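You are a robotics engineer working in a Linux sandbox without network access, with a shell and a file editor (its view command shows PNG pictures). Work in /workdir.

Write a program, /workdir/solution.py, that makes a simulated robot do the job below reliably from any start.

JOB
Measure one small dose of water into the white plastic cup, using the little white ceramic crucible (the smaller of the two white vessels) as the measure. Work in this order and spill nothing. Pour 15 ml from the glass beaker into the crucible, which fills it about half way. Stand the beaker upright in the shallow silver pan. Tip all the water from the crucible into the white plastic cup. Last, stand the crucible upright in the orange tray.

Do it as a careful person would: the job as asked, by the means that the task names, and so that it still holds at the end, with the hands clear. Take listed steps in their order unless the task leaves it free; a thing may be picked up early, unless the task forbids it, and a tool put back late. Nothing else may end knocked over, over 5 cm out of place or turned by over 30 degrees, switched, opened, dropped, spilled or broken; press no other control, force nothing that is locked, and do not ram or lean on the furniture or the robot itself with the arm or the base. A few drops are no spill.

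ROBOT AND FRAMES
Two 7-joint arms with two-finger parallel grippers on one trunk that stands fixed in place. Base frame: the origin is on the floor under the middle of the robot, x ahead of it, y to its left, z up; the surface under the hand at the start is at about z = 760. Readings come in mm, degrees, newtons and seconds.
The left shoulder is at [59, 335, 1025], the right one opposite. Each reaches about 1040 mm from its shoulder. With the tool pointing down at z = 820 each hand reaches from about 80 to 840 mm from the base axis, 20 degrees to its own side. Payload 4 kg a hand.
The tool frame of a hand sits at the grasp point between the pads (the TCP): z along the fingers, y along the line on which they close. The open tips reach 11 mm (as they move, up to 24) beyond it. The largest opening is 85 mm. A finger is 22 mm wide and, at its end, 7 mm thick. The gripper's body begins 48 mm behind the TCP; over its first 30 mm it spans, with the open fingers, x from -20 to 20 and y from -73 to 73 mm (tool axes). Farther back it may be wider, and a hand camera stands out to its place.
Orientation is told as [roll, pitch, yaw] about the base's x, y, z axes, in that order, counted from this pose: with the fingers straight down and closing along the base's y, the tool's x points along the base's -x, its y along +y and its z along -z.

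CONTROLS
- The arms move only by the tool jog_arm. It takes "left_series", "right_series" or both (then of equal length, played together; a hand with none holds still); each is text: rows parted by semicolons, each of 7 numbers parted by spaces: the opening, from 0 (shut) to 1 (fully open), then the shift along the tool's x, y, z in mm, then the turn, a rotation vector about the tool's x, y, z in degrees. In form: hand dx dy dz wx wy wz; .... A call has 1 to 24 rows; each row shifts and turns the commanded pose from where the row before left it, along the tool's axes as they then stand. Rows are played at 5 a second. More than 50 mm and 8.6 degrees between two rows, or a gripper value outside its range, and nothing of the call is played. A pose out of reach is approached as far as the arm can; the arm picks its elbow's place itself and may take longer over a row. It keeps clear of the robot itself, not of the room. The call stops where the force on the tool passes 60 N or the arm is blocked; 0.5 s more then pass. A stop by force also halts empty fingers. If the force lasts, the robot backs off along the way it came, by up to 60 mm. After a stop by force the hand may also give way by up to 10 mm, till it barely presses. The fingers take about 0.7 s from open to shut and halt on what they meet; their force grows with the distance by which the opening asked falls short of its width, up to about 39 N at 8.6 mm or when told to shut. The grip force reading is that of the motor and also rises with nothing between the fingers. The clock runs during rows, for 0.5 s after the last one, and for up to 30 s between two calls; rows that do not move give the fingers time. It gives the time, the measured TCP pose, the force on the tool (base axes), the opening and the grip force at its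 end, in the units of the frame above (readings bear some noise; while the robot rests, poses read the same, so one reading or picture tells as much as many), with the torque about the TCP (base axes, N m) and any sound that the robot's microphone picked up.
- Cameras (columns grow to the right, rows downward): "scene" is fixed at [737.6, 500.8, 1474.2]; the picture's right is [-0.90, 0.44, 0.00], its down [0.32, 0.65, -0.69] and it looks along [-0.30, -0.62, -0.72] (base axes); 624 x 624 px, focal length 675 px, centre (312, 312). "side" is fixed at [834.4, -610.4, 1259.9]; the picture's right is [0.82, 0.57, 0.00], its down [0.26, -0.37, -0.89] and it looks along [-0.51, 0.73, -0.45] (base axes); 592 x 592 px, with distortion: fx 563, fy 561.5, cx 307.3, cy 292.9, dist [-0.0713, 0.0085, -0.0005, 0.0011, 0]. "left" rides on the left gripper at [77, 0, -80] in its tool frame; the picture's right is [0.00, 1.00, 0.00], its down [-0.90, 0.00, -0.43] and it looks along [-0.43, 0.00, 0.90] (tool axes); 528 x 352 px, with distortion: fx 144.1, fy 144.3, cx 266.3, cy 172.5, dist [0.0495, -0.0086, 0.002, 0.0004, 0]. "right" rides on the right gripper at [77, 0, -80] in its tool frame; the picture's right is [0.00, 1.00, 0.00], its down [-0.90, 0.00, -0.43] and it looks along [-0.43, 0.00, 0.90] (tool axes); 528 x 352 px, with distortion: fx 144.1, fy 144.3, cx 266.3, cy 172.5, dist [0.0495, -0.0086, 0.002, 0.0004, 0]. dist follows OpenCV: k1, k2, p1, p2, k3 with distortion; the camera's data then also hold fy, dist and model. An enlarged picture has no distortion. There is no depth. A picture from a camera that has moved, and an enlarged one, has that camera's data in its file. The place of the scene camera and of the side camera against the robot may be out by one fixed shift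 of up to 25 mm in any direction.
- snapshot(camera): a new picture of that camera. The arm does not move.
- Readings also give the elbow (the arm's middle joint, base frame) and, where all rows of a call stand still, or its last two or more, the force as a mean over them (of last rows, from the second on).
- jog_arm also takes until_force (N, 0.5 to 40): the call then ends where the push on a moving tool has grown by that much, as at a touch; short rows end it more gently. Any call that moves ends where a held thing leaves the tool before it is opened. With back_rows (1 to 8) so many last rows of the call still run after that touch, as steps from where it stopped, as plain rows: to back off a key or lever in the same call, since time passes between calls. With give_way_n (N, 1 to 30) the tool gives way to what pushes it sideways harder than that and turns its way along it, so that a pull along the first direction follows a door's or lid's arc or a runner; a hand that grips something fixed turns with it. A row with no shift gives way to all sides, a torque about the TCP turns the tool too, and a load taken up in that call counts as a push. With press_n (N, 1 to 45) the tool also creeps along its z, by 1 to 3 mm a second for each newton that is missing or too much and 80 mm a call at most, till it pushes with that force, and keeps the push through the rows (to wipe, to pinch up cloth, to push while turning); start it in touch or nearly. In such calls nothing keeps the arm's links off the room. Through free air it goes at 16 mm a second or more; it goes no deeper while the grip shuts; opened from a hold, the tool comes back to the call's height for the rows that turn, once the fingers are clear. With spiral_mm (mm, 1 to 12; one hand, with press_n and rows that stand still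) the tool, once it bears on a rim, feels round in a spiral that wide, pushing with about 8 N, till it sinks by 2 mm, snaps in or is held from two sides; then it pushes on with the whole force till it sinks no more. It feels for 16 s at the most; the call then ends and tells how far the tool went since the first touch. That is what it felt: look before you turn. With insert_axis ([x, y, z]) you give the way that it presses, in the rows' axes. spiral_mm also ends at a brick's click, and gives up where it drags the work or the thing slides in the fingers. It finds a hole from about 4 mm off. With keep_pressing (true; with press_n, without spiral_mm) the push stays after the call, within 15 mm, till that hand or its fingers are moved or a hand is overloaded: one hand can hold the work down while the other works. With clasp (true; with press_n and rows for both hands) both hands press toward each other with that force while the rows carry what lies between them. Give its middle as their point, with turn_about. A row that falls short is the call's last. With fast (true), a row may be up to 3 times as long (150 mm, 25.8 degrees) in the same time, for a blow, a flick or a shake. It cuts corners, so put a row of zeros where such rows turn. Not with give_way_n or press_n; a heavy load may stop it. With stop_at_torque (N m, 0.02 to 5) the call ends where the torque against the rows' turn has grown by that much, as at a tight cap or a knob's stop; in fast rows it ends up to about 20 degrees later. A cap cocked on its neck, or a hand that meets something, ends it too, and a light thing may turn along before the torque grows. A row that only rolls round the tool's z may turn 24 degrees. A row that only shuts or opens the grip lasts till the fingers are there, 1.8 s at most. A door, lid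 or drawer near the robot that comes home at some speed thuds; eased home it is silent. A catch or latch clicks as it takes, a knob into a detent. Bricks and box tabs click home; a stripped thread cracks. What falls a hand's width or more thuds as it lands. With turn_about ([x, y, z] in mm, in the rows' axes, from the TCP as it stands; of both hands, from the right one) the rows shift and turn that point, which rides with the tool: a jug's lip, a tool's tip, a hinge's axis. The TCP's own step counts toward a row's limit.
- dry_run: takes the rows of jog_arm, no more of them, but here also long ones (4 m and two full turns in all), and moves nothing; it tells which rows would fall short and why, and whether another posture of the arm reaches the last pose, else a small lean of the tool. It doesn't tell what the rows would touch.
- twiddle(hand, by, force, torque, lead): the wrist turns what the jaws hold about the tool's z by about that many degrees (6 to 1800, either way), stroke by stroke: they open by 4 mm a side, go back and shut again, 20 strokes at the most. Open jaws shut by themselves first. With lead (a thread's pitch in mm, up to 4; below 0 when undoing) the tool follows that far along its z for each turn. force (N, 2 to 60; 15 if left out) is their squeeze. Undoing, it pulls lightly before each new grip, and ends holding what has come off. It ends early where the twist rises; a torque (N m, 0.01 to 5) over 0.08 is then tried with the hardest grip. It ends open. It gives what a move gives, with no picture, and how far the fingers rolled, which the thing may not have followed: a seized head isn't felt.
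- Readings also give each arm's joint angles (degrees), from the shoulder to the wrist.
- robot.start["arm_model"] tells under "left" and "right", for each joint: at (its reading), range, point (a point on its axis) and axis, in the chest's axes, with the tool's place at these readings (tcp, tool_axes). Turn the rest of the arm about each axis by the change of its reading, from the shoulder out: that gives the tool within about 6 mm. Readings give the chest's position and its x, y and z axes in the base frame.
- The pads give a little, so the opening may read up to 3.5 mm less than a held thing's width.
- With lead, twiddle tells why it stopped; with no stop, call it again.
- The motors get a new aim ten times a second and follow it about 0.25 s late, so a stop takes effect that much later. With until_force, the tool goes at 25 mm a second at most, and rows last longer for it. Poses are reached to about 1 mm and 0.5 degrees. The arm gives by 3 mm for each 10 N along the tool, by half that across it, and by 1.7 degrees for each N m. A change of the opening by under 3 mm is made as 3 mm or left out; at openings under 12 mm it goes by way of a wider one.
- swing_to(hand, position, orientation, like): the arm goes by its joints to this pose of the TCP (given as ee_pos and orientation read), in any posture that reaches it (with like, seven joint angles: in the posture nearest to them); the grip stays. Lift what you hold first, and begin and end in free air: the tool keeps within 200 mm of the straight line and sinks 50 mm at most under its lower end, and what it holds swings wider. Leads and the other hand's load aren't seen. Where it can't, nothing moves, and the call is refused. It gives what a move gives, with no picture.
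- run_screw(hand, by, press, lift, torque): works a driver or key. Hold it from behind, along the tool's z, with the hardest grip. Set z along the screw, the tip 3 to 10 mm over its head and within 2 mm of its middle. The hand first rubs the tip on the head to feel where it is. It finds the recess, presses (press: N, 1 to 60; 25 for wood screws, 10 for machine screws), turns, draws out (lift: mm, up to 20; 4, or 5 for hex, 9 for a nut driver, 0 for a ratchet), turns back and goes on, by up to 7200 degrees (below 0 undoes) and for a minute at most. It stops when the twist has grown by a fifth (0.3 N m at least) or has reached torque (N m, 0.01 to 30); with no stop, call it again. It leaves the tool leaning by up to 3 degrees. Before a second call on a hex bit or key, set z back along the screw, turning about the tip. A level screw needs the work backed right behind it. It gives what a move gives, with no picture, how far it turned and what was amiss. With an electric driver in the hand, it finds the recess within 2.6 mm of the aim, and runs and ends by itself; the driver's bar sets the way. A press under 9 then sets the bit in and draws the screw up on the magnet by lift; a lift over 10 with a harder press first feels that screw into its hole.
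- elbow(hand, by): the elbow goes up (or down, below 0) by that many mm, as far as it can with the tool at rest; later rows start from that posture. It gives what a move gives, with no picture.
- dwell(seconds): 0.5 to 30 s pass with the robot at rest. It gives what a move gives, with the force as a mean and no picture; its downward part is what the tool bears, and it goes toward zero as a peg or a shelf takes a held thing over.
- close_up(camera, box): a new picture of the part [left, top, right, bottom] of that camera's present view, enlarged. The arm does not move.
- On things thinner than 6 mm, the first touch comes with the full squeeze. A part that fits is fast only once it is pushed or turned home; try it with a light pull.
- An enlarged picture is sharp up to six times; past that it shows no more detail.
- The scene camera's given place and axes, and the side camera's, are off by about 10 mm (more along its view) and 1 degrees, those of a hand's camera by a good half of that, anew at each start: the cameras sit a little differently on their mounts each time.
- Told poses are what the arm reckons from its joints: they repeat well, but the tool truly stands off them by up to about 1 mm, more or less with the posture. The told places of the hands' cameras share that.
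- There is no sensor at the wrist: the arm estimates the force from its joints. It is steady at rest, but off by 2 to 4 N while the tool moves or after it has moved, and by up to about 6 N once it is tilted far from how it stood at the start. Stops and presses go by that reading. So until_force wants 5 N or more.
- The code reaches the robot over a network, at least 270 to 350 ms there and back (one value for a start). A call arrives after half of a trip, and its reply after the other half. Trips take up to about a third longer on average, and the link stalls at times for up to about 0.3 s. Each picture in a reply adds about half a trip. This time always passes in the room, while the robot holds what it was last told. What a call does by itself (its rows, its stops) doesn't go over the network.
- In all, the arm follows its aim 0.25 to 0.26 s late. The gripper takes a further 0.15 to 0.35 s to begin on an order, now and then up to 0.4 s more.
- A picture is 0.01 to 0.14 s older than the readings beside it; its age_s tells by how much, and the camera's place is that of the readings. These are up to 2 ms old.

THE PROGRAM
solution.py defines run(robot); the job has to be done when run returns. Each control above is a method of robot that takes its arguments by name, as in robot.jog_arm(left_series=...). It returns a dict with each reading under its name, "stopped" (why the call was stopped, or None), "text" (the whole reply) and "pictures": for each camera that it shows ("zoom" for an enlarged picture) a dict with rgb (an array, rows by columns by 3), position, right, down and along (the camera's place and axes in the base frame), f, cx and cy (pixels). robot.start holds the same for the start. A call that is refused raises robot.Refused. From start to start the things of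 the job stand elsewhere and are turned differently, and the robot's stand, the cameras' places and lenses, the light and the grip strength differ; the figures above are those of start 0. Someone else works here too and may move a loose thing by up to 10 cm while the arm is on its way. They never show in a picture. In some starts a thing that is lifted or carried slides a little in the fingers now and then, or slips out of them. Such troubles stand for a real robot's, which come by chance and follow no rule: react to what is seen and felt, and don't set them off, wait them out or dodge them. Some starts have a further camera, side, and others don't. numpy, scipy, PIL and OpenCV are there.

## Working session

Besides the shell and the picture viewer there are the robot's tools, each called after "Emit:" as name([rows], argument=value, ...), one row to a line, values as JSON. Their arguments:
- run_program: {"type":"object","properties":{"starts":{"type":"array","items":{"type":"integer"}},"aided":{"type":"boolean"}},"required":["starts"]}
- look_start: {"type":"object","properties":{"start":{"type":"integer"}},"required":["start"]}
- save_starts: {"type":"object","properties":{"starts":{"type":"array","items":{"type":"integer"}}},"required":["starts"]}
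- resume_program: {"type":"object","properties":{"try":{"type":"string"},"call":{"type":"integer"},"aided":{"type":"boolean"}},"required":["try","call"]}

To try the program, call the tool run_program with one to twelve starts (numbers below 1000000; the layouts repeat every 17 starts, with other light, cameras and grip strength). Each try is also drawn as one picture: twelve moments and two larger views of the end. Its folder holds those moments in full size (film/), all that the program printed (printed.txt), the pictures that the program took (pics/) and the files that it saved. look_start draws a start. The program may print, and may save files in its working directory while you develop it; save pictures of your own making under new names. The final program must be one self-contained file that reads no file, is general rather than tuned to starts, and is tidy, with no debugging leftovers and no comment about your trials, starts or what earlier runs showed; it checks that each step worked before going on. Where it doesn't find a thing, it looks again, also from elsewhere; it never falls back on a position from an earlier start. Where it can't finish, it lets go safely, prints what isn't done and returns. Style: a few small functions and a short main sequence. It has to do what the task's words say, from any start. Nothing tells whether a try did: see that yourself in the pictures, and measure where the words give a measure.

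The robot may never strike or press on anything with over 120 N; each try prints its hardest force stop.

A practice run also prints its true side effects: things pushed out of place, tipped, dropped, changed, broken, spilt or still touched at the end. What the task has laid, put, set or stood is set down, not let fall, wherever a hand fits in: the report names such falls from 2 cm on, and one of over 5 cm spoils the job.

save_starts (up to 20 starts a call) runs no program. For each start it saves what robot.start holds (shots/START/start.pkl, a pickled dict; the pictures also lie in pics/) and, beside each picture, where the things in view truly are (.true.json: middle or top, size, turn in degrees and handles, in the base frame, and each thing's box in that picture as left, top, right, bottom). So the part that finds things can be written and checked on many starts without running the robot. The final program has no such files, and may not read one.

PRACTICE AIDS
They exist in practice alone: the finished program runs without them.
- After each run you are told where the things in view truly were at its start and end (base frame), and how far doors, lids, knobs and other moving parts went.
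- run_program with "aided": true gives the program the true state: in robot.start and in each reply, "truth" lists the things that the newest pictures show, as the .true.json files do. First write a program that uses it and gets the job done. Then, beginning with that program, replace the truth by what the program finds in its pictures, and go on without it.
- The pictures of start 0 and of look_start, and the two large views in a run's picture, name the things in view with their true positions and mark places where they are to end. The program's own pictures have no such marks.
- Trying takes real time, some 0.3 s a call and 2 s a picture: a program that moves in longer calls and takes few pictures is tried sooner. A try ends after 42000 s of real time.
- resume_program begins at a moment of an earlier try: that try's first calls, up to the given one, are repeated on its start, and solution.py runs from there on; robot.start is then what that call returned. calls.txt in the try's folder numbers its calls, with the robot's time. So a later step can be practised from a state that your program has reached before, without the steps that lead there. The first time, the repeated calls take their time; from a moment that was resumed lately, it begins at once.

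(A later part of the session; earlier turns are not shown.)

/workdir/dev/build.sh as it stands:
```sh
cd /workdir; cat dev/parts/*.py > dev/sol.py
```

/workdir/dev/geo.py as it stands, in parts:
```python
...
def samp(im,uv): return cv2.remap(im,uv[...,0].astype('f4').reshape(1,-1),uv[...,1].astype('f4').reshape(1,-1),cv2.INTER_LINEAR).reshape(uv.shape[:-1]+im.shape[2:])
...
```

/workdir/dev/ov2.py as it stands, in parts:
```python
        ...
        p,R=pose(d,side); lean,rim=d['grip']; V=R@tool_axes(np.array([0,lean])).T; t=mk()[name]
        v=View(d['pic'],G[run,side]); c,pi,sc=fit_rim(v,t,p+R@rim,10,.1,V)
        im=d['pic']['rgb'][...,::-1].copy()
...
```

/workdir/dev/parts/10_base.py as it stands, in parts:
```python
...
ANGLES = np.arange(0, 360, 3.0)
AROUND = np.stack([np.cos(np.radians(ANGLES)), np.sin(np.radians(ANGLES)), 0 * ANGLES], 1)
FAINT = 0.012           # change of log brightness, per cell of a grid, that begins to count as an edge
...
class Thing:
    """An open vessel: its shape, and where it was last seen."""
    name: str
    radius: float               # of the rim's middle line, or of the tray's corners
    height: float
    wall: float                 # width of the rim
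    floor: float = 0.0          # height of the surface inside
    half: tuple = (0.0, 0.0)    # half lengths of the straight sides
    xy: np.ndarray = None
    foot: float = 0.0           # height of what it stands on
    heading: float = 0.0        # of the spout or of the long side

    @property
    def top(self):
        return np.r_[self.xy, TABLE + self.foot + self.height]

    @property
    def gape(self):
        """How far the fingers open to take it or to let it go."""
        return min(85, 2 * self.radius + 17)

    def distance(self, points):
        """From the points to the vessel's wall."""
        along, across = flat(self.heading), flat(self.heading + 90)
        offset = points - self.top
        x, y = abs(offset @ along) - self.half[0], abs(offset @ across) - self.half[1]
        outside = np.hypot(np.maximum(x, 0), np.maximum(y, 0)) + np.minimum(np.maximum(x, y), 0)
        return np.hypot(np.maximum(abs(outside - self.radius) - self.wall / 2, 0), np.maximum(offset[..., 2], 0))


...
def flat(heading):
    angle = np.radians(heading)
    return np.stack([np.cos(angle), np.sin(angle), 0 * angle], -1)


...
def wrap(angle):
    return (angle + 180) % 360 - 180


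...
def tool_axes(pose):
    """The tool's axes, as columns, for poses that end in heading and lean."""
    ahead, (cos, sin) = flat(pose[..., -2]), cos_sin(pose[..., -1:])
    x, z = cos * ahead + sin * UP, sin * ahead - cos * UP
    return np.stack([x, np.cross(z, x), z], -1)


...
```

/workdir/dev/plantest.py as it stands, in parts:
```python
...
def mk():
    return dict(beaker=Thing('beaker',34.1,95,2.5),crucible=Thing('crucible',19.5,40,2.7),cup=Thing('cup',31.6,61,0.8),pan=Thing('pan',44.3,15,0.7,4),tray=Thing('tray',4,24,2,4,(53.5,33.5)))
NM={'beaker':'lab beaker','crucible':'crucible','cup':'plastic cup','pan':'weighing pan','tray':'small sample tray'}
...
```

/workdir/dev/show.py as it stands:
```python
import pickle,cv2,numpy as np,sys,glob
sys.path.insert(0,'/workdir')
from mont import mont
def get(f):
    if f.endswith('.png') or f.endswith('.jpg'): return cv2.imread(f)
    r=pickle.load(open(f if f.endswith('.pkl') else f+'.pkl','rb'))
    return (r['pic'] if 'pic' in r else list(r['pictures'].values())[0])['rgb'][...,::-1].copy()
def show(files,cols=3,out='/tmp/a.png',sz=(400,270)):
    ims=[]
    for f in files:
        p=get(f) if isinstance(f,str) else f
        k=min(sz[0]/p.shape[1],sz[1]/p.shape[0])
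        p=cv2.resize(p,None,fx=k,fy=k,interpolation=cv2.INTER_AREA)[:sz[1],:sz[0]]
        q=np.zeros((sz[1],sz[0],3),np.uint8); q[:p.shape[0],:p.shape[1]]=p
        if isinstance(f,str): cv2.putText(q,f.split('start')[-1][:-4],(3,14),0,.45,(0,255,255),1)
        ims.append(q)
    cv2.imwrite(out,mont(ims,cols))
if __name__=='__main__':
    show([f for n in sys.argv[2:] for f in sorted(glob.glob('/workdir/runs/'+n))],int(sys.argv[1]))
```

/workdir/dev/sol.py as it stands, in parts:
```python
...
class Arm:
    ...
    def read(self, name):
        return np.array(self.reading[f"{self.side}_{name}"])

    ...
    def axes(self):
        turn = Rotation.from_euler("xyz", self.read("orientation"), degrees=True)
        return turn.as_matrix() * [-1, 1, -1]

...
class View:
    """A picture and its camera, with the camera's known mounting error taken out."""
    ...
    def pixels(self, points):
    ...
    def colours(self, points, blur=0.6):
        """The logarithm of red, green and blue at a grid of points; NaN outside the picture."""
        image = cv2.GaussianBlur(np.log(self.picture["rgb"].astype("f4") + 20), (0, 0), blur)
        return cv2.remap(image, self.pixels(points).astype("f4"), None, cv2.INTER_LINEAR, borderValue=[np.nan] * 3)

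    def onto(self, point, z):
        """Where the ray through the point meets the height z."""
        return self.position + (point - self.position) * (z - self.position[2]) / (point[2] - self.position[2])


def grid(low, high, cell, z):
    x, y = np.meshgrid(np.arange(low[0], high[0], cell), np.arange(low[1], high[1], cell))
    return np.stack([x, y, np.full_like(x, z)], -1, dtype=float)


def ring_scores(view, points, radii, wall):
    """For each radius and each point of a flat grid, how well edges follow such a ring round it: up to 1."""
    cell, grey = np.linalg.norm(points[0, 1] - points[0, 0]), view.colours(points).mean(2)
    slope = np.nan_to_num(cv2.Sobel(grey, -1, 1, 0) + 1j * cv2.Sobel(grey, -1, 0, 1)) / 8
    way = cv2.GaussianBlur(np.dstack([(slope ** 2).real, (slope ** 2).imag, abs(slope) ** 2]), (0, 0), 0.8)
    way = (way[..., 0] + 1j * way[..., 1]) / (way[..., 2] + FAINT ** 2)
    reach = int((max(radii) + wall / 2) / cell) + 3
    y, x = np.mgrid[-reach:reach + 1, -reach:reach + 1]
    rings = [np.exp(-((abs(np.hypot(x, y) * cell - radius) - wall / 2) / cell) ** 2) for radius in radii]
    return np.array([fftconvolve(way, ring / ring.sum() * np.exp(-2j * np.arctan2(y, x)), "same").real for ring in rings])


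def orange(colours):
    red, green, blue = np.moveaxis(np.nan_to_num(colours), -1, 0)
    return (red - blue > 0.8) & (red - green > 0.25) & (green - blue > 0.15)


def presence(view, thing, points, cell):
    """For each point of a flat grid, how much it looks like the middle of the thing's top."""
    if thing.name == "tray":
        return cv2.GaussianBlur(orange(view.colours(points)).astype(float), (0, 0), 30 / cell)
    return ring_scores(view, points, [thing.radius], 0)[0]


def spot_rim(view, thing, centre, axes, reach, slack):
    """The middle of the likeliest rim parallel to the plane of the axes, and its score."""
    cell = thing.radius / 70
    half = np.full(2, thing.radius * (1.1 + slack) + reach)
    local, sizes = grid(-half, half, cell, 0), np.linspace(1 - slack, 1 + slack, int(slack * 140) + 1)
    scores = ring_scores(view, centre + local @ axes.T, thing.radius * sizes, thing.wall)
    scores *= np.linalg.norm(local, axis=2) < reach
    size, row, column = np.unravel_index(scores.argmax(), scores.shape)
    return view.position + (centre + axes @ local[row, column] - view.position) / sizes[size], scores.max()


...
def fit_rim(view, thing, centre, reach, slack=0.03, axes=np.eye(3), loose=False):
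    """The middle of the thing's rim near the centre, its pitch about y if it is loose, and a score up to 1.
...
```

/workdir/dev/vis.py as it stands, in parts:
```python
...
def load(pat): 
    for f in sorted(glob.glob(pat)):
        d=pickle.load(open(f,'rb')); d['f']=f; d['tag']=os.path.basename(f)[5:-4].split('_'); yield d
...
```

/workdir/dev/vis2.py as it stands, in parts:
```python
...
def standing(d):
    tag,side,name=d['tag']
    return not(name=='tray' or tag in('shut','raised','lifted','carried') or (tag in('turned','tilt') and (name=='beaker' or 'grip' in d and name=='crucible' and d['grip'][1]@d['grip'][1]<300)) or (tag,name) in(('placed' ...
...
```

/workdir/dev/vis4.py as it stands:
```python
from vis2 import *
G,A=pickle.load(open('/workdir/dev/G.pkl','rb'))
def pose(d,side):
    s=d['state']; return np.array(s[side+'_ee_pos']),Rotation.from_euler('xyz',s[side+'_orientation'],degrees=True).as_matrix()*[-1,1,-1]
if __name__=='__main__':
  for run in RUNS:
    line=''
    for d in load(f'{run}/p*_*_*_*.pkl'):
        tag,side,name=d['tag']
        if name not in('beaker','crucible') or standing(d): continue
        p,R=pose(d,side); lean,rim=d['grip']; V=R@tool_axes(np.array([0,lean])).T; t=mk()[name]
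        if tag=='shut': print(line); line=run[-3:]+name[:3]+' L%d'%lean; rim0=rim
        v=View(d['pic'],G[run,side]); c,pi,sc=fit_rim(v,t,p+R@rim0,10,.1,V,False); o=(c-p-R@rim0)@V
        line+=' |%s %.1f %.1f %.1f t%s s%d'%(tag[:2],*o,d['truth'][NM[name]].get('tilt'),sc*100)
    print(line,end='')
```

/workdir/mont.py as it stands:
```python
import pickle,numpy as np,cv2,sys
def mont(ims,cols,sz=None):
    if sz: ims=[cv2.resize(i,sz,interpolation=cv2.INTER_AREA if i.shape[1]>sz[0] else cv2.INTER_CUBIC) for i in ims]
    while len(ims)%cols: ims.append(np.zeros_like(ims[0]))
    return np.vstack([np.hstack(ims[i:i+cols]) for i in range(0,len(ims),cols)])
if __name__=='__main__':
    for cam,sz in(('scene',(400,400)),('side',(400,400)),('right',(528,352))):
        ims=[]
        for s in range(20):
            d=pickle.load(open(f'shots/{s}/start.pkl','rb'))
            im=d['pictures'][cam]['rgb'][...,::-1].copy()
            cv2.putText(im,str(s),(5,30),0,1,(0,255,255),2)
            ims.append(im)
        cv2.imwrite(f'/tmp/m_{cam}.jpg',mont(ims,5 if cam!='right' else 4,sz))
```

View /tmp/a.png

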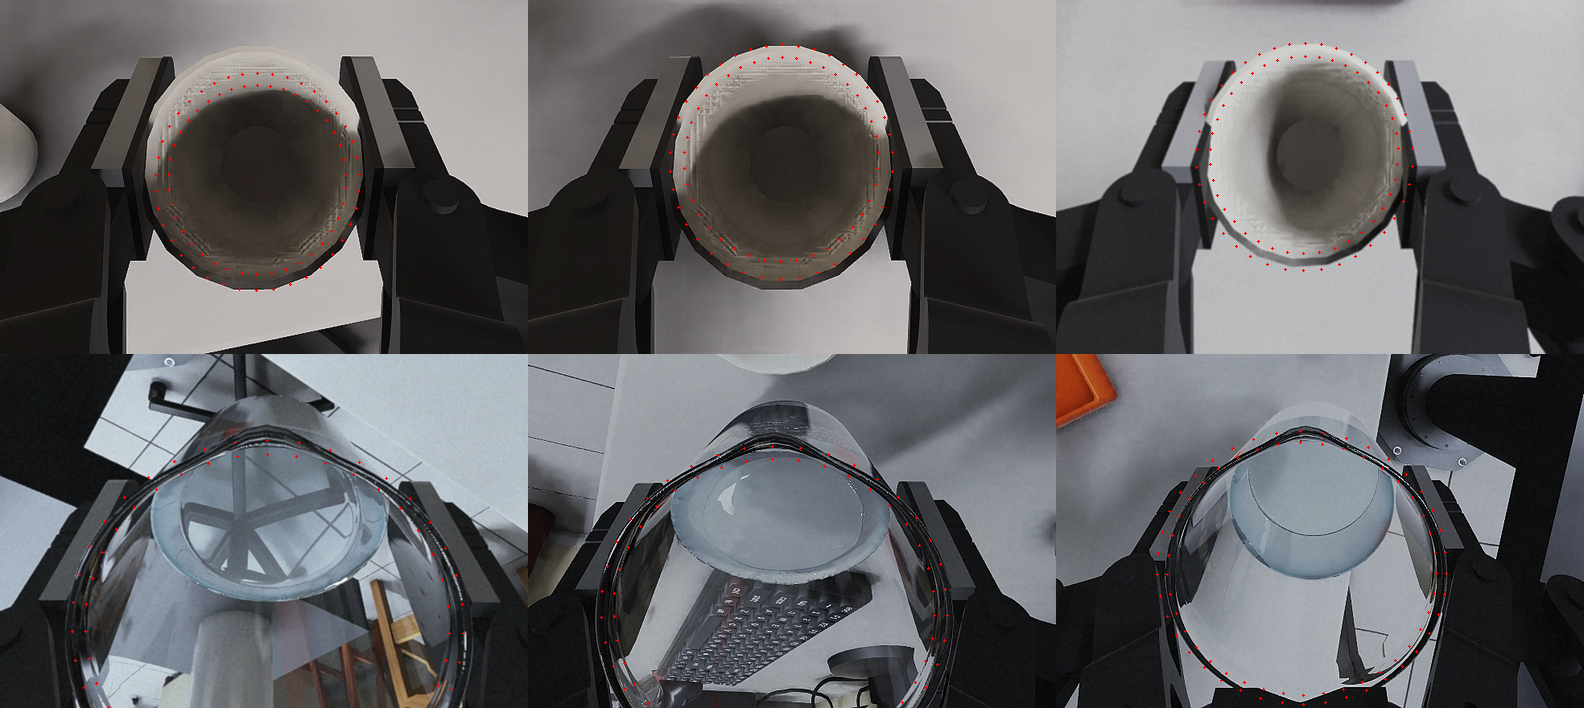

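```bash
cd /workdir/dev; cat > prof.py <<'E'
from vis4 import *
from scipy.optimize import minimize
# beaker spout shape
V=[]
for run in RUNS:
  for d in load(f'{run}/p*_*_*_beaker.pkl'):
    if d['tag'][0][:4] in('tour','near','over','plac'):
        t=tru(d,'beaker'); v=View(d['pic'],G[run,d['tag'][1]]); c,_,sc=fit_rim(v,t,t.top,8)
        if sc>.7 and np.linalg.norm(c-v.position)<300:
            g=cv2.GaussianBlur(np.log(d['pic']['rgb'].mean(2).astype('f4')+20),(0,0),2); V.append((v,g,c,t.heading))
print(len(V))
from geo import samp
for a in (0,4,8,12,16,20,25,30,35,40,60,90,180):
    R,Z=np.meshgrid(np.arange(32,43,.2),np.arange(-7,3,.25)); S=0
    for v,g,c,h in V:
        for s in(-1,1):
            x=samp(g,v.pixels(c+R[...,None]*flat(h+s*a)+Z[...,None]*UP)); S=S+(x-x.mean())/x.std()
    i=S.argmin(); print(a,'r %.1f z %.2f'%(R.flat[i],Z.flat[i]),'%.2f'%(S.min()/2/len(V)),end='; ')
print()
# crucible radial edge profile in top views
P=[]; rr=np.arange(15,23,.1)
for run in RUNS:
  for d in load(f'{run}/p*_near_*_crucible.pkl'):
    t=tru(d,'crucible'); v=View(d['pic'],G[run,d['tag'][1]]); c,_,sc=fit_rim(v,t,t.top,8)
    col=v.colours(c+rr[:,None]*AROUND[:,None]); e=np.linalg.norm(np.gradient(col,axis=1),axis=2); P.append((e/(e.max(1,keepdims=True)+.01)).mean(0))
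print(*['%.1f:%d'%(r,p*100) for r,p in zip(rr,np.mean(P,0)) if 17<r<22 and round(r*10)%2==0])
E
python3 prof.py
```

```text
41
0 r 37.4 z 0.75 -1.71; 4 r 37.2 z 0.75 -1.76; 8 r 36.4 z 0.50 -1.74; 12 r 35.6 z 0.25 -1.76; 16 r 35.0 z 0.00 -1.78; 20 r 34.6 z 0.00 -1.83; 25 r 34.4 z -0.25 -1.82; 30 r 34.2 z 0.00 -1.90; 35 r 34.2 z 0.00 -1.93; 40 r 34.2 z 0.00 -1.90; 60 r 34.0 z 0.25 -1.86; 90 r 34.0 z 0.25 -1.79; 180 r 34.4 z -0.25 -1.69; 
17.2:18 17.4:20 17.6:22 17.8:25 18.0:25 18.2:19 18.4:15 18.6:13 18.8:12 19.0:11 19.2:11 19.4:14 19.6:15 19.8:12 20.0:8 20.2:5 20.4:5 20.6:12 20.8:34 21.0:44 21.2:26 21.4:11 21.6:7 21.8:6 22.0:4
```

```bash
cd /workdir; python3 - <<'E'
p='dev/parts/10_base.py'; s=open(p).read()
s=s.replace('''    half: tuple = (0.0, 0.0)    # half''','''    spout: float = 0.0          # how far it juts out
    half: tuple = (0.0, 0.0)    # half''').replace('''    def distance(self''','''    def outline(self, angles, spout_at):
        """The rim's radius at these angles; plain if it is not known where the spout is."""
        return self.radius + (0 * angles if spout_at is None else
                              self.spout * np.exp(-(wrap(angles - spout_at) / 13) ** 2))

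    def distance(self''')
open(p,'w').write(s)
p='dev/parts/30_vision.py'; s=open(p).read()
s=s[:s.index("def ring_scores")]+'''SHARP=3.0;CLIP=1.5
def rim_scores(view, thing, points, sizes=(1,), spout_at=None):
    """For each size and each point of a flat grid, how well sharp edges follow the thing's rim round it."""
    cell, grey = np.linalg.norm(points[0, 1] - points[0, 0]), view.colours(points).mean(2)
    slope = np.nan_to_num(cv2.Sobel(grey, -1, 1, 0) + 1j * cv2.Sobel(grey, -1, 0, 1)) / 8
    way = slope ** 2 / (cv2.GaussianBlur(abs(slope) ** 2, (0, 0), SHARP) + FAINT ** 2)
    way /= np.maximum(abs(way), CLIP)
    reach = int((max(sizes) * thing.radius + thing.spout + thing.wall) / cell) + 2
    y, x = np.mgrid[-reach:reach + 1, -reach:reach + 1] * cell
    angles = np.arctan2(-y, -x)
    radii = thing.outline(np.degrees(angles), spout_at)
    rings = [np.exp(-((abs(np.hypot(x, y) - size * radii) - thing.wall / 2) / cell) ** 2) for size in sizes]
    return np.array([fftconvolve(way, ring / ring.sum() * np.exp(-2j * angles), "same").real for ring in rings])


'''+s[s.index("def orange"):s.index("def spot_rim")]+'''def spot_rim(view, thing, centre, reach, slack, axes, spout_at):
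    """The middle of the likeliest rim parallel to the plane of the axes, and its score."""
    cell = thing.radius / 70
    half = np.full(2, thing.radius * (1.15 + slack) + reach)
    local, sizes = grid(-half, half, cell, 0), np.linspace(1 - slack, 1 + slack, int(slack * 140) + 1)
    scores = rim_scores(view, thing, centre + local @ axes.T, sizes, spout_at)
    scores *= np.linalg.norm(local, axis=2) < reach
    size, row, column = np.unravel_index(scores.argmax(), scores.shape)
    return view.position + (centre + axes @ local[row, column] - view.position) / sizes[size], scores.max()


def trace_rim(view, centre, spokes, radii, wall):
    """Points along the middle of a rim that lies close to these radii, and how clear each is."""
    step = 0.125
    radii = radii[:, None] + np.arange(-20, 21) * step
    colours = view.colours(centre + radii[..., None] * spokes[:, None], blur=1.0)
    edges = np.nan_to_num(np.linalg.norm(np.gradient(colours, axis=1), axis=2))
    edges /= edges.max(1, keepdims=True) + 0.01
    both = sum(np.roll(edges, side * round(wall / 2 / step), axis=1) for side in (-1, 1))[:, 14:-14]
    found = np.average(radii[:, 14:-14], 1, (both - both.min(1, keepdims=True)) ** 2 + 1e-9)
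    return centre + found[:, None] * spokes, np.ptp(both, axis=1)


def fit_rim(view, thing, centre, reach, slack=0.03, axes=np.eye(3), spout_at=None):
    """The middle of the thing's rim near the centre, and a score up to 1.

    The rim may lie aside by the reach, and nearer or farther by the share `slack` of its distance.
    """
    def misses(middle):
        rays = points - view.position
        met = view.position + rays * ((middle - view.position) @ axes[:, 2] / (rays @ axes[:, 2]))[:, None]
        return (np.linalg.norm(met - middle, axis=1) - radii) * clear

    radii = thing.outline(ANGLES, spout_at)
    centre, score = spot_rim(view, thing, centre, reach, slack, axes, spout_at)
    for _ in range(2):
        points, clear = trace_rim(view, centre, AROUND @ axes.T, radii, thing.wall)
        centre = least_squares(misses, centre, loss="cauchy", f_scale=0.15).x
    return centre, score
'''
s=s.replace("return ring_scores(view, points, [thing.radius], 0)[0]","return rim_scores(view, thing, points)[0]")
open(p,'w').write(s)
p='dev/plantest.py'; s=open(p).read()
import re
s=re.sub(r"    return dict\(beaker=.*","    return dict(beaker=Thing('beaker',34.2,95,2.5,spout=3.3),crucible=Thing('crucible',19.35,40,3.0),cup=Thing('cup',31.6,61,0.8),pan=Thing('pan',44.3,15,0.7,4),tray=Thing('tray',3,24,2,4,half=(53.5,33.5)))",s)
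open(p,'w').write(s)
import glob
for p in glob.glob('dev/vis*.py')+glob.glob('dev/ov*.py'):
    s=open(p).read(); s=s.replace("c,_,sc=fit_rim","c,sc=fit_rim").replace("c,pi,sc=fit_rim","c,sc=fit_rim").replace(",V,False)",",V,0)").replace(",10,.1,V)",",10,.1,V,0)"); open(p,'w').write(s)
E
sh dev/build.sh; cd dev; cat > vis5.py <<'E'
from vis4 import *
import sol
D=[d for run in RUNS for d in load(f'{run}/p*_*_*_*.pkl') if d['tag'][2] in('beaker','crucible') and not standing(d) and 'start10' not in run]
def ev():
    out=defaultdict(list)
    for d in D:
        tag,side,name=d['tag']; run=os.path.dirname(d['f'])
        p,R=pose(d,side); lean,rim=d['grip']; V=R@tool_axes(np.array([0,lean])).T; t=mk()[name]
        true=np.array(d['truth'][NM[name]]['centre'])+V@[-2*(name=='beaker'),0,t.height/2]
        v=View(d['pic'],G[run,side]); c,sc=fit_rim(v,t,p+R@rim,8,.1,V,0)
        out[name].append((*((c-true)@V),sc,np.linalg.norm(true-p-R@rim)))
    for k,a in out.items():
        a=np.array(a); g=a[:,4]<8; b=a[g]; print(' ',k,'med',np.median(b[:,:3],0),'p90',np.percentile(abs(b[:,:3]),90,0),'max',abs(b[:,:3]).max(0),'sc',np.percentile(b[:,3]*100,[0,10,50]),'bad',a[~g,3]*100)
for sh,cl,fa in eval(sys.argv[1]):
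    sol.SHARP,sol.CLIP,sol.FAINT=sh,cl,fa; print(sh,cl,fa); ev()
E
python3 vis5.py "[(.8,1,.012),(3,1.5,.012),(5,2,.012),(3,1.5,.025)]"
```

```text
0.8 1 0.012
  crucible med [-0.4  0.2 -5.1] p90 [2.1 0.9 6.5] max [2.5 1.2 6.9] sc [36.4 47.2 51.8] bad [15.9 30.8]
  beaker med [ 0.5  0.2 -0.7] p90 [1.8 0.9 2.6] max [2.7 1.2 3.4] sc [31.5 37.3 48.9] bad [23.3]
3 1.5 0.012
  crucible med [-0.3  0.2 -4. ] p90 [2.1 0.8 6.8] max [ 2.7  1.2 11.1] sc [34.3 39.1 42.3] bad [ 9.5 24.3]
  beaker med [ 0.3  0.1 -0.2] p90 [1.7 0.9 2.6] max [2.1 1.2 2.9] sc [26.8 32.1 42. ] bad [19.2]
5 2 0.012
  crucible med [-0.3  0.2 -3.1] p90 [2.1 0.8 6.9] max [ 2.7  1.2 11.1] sc [30.9 33.5 36.7] bad [ 7.1 22.1]
  beaker med [ 0.3  0.1 -0.2] p90 [1.6 0.9 2.6] max [2.1 1.2 2.8] sc [24.4 30.  39.9] bad [17.]
3 1.5 0.025
  crucible med [-0.4  0.2 -4.7] p90 [2.2 0.8 6.9] max [ 2.7  1.2 11.1] sc [33.9 35.4 39.5] bad [ 6.4 22.1]
  beaker med [ 0.3  0.1 -0.3] p90 [1.7 0.9 2.6] max [2.1 1.2 2.9] sc [26.7 32.  41.8] bad [19.1]
```

```bash
cd /workdir/dev; cat > prof2.py <<'E'
from vis4 import *
from show import show
ims=[]; rr=np.arange(14,24,.05); A2=flat(np.arange(0,360,.6))
for n in ['009_start2/p11?_shut','010_start16/p1*_carried_left','010_start4/p*_shut*cru','010_start6/p12*_raised','010_start11/p14*_near','010_start1/p*_near*cru']:
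    for d in list(load('/workdir/runs/'+n+'*.pkl'))[:1]:
        tag,side,name=d['tag']; run=os.path.dirname(d['f']); t=mk()[name]; v=View(d['pic'],G[run,side]); V=np.eye(3)
        true=np.array(d['truth'][NM[name]]['centre'])+[0,0,20]
        c,sc=fit_rim(v,t,true,4,.02); c=v.onto(c,true[2])
        col=v.colours(c+rr[::-1,None,None]*A2[None]); im=np.clip(np.exp(np.nan_to_num(col))-20,0,255).astype('u1')[...,::-1].copy()
        for r in range(15,24): im[int((24-r)/.05),:(30 if r==21 else 10)]=(0,0,255)
        ims.append(im); print(d['f'][-30:],sc)
show(ims,2,sz=(600,200))
E
python3 prof2.py
```

```text
t2/p113_shut_left_crucible.pkl 0.3957127168157828
p138_carried_left_crucible.pkl 0.3866963155161306
t4/p097_shut_left_crucible.pkl 0.42251948166248254
/p122_raised_left_crucible.pkl 0.42494244117384217
t1/p093_near_left_crucible.pkl 0.5752603066066051
```

View /tmp/a.png

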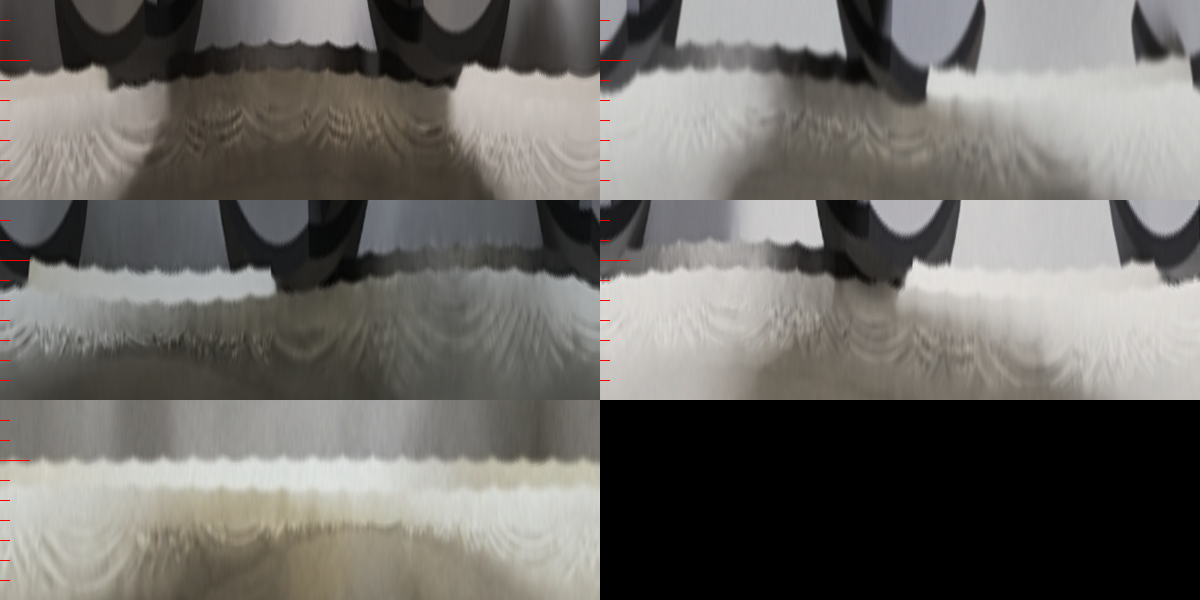

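```bash
cd /workdir/dev; sed -i "s/Thing('crucible',19.35,40,3.0)/Thing('crucible',20.15,40,1.4)/" plantest.py; python3 vis5.py "[(.8,1,.012),(3,1.5,.012),(5,2,.012)]"; sed -e "s/^ims=.*/ims=[]; rr=np.arange(30,40,.05); A2=flat(np.arange(0,360,.6))/" -e "s/^for n in .*/for n in ['009_start2\/p*_turned_right_b','010_start6\/p*_tilt_right_b','010_start6\/p*_lifted_right_b','010_start4\/p*_lifted_right_b','010_start4\/p*_near*bea','010_start1\/p*_near*bea']:/" -e "s/^        true=.*/        p,R=pose(d,side); V=R@tool_axes(np.array([0,d['grip'][0]])).T if 'near' not in n else Rotation.from_euler('z',tru(d,name).heading,degrees=True).as_matrix(); true=np.array(d['truth'][NM[name]]['centre'])+V@[-2,0,47.5]/" -e "s/^        c,sc=.*/        c,sc=fit_rim(v,t,true,4,.05,V,0); print((c-true)@V)/" -e "s/A2\[None\]/(A2@V.T)[None]/" -e "s/range(15,24): im\[int((24-r)/range(31,40): im[int((40-r)/" -e "s/r==21/r==35/" prof2.py > prof3.py; python3 prof3.py
```

```text
0.8 1 0.012
  crucible med [-0.3  0.   0.9] p90 [1.  0.7 1.8] max [2.  1.1 2.1] sc [43.1 52.  61.9] bad [16.5 33.4]
  beaker med [ 0.5  0.2 -0.7] p90 [1.8 0.9 2.6] max [2.7 1.2 3.4] sc [31.5 37.3 48.9] bad [23.3]
3 1.5 0.012
  crucible med [-0.3  0.   1. ] p90 [1.  0.7 1.8] max [2.  1.1 2.1] sc [36.  42.5 51.1] bad [ 9.8 23.9]
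  beaker med [ 0.3  0.1 -0.2] p90 [1.7 0.9 2.6] max [2.1 1.2 2.9] sc [26.8 32.1 42. ] bad [19.2]
5 2 0.012
  crucible med [-0.3  0.   0.9] p90 [1.  0.7 1.8] max [2.  1.1 2.1] sc [34.3 38.9 46.8] bad [ 7.  18.8]
  beaker med [ 0.3  0.1 -0.2] p90 [1.6 0.9 2.6] max [2.1 1.2 2.8] sc [24.4 30.  39.9] bad [17.]
[-0.   0.5 -2.8]
2/p084_turned_right_beaker.pkl 0.2760882556678748
[ 0.  -0.6 -2.5]
rt6/p073_tilt_right_beaker.pkl 0.3159138003910458
[0.3 0.4 0.5]
6/p062_lifted_right_beaker.pkl 0.43135857886313356
[ 1.3 -0.1 -2.7]
4/p059_lifted_right_beaker.pkl 0.4732842334897053
[-0.3 -0.6  0. ]
rt4/p050_near_right_beaker.pkl 0.6319732688896075
[-1.1 -0.4 -3.6]
rt1/p052_near_right_beaker.pkl 0.5760840140588097
```

View /tmp/a.png

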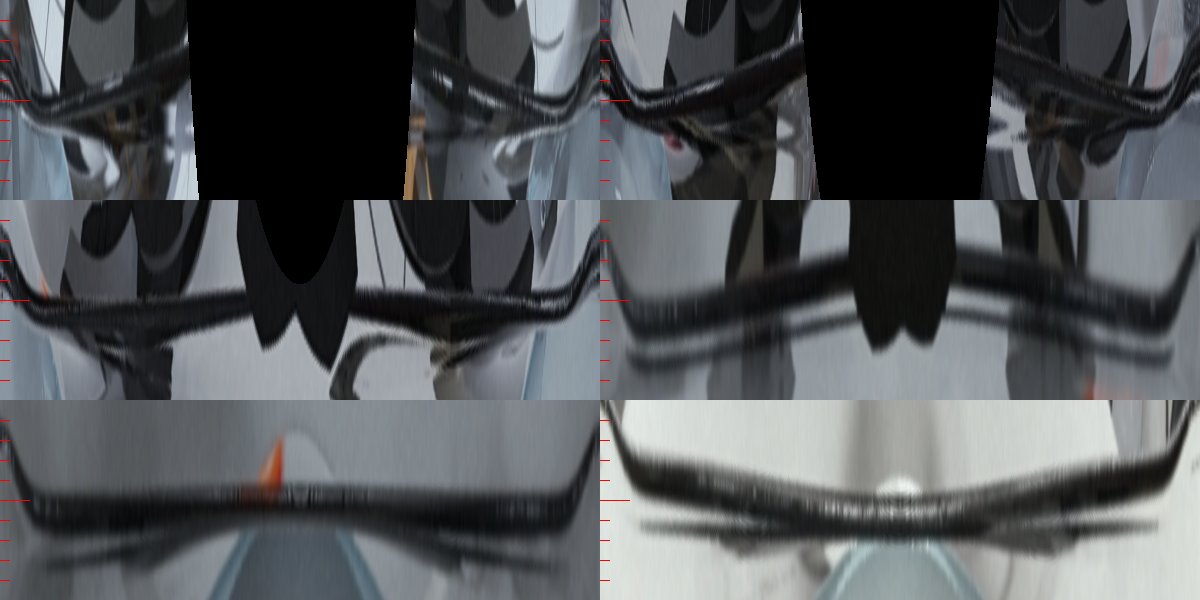

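```bash
cd /workdir/dev; cat > vis6.py <<'E'
from vis4 import *
import sol
D=[d for run in RUNS for d in load(f'{run}/p*_*_*_beaker.pkl') if 'start10' not in run and d['tag'][0][:4]!='tour']
for R_,w,sp in eval(sys.argv[1]):
    out=defaultdict(list)
    for d in D:
        tag,side,name=d['tag']; run=os.path.dirname(d['f']); t=mk()[name]; t.radius,t.wall,t.spout=R_,w,sp
        if standing(d): V=Rotation.from_euler('z',tru(d,name).heading,degrees=True).as_matrix()
        else: p,R=pose(d,side); V=R@tool_axes(np.array([0,d['grip'][0]])).T
        true=np.array(d['truth'][NM[name]]['centre'])+V@[-2,0,47.5]
        v=View(d['pic'],G[run,side]); c,sc=fit_rim(v,t,true,6,.06,V,0)
        out[standing(d)].append((*((c-true)@V),sc))
    for k,b in out.items():
        b=np.array(b); m=np.median(b[:,:3],0); print(R_,w,sp,k,'med',m,'p90',np.percentile(abs(b[:,:3]-m),90,0),'max',abs(b[:,:3]-m).max(0),'sc',np.percentile(b[:,3]*100,[0,10,50]))
E
python3 vis6.py "[(34.65,1.7,3.7),(34.65,1.4,3.7),(34.65,2.0,3.7),(34.65,1.7,4.3)]"
```

```text
34.65 1.7 3.7 True med [-0.8  0.1 -1.9] p90 [1.2 0.6 2. ] max [1.7 0.9 2.5] sc [42.1 53.1 63.9]
34.65 1.7 3.7 False med [-0.3  0.1 -0.9] p90 [1.  0.8 1.9] max [2.1 1.1 3.1] sc [29.2 36.5 48.1]
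34.65 1.4 3.7 True med [-0.7  0.1 -1.7] p90 [1.1 0.6 1.9] max [1.6 0.9 2.9] sc [41.7 51.5 60. ]
34.65 1.4 3.7 False med [-0.3  0.1 -0.8] p90 [1.  0.8 1.7] max [2.  1.2 2.9] sc [28.4 37.1 48.2]
34.65 2.0 3.7 True med [-0.8  0.1 -1.9] p90 [1.1 0.6 1.8] max [1.8 0.7 2.6] sc [41.6 52.5 64.3]
34.65 2.0 3.7 False med [-0.4  0.1 -1. ] p90 [1.  0.8 2.7] max [2.2 1.2 3.3] sc [29.2 35.4 46.7]
34.65 1.7 4.3 True med [-0.9  0.1 -1.9] p90 [1.2 0.6 1.8] max [1.7 0.9 2.3] sc [41.3 51.8 62.7]
34.65 1.7 4.3 False med [-0.5  0.1 -0.9] p90 [1.  0.8 2. ] max [2.2 1.2 3.1] sc [27.7 35.5 47.6]
```

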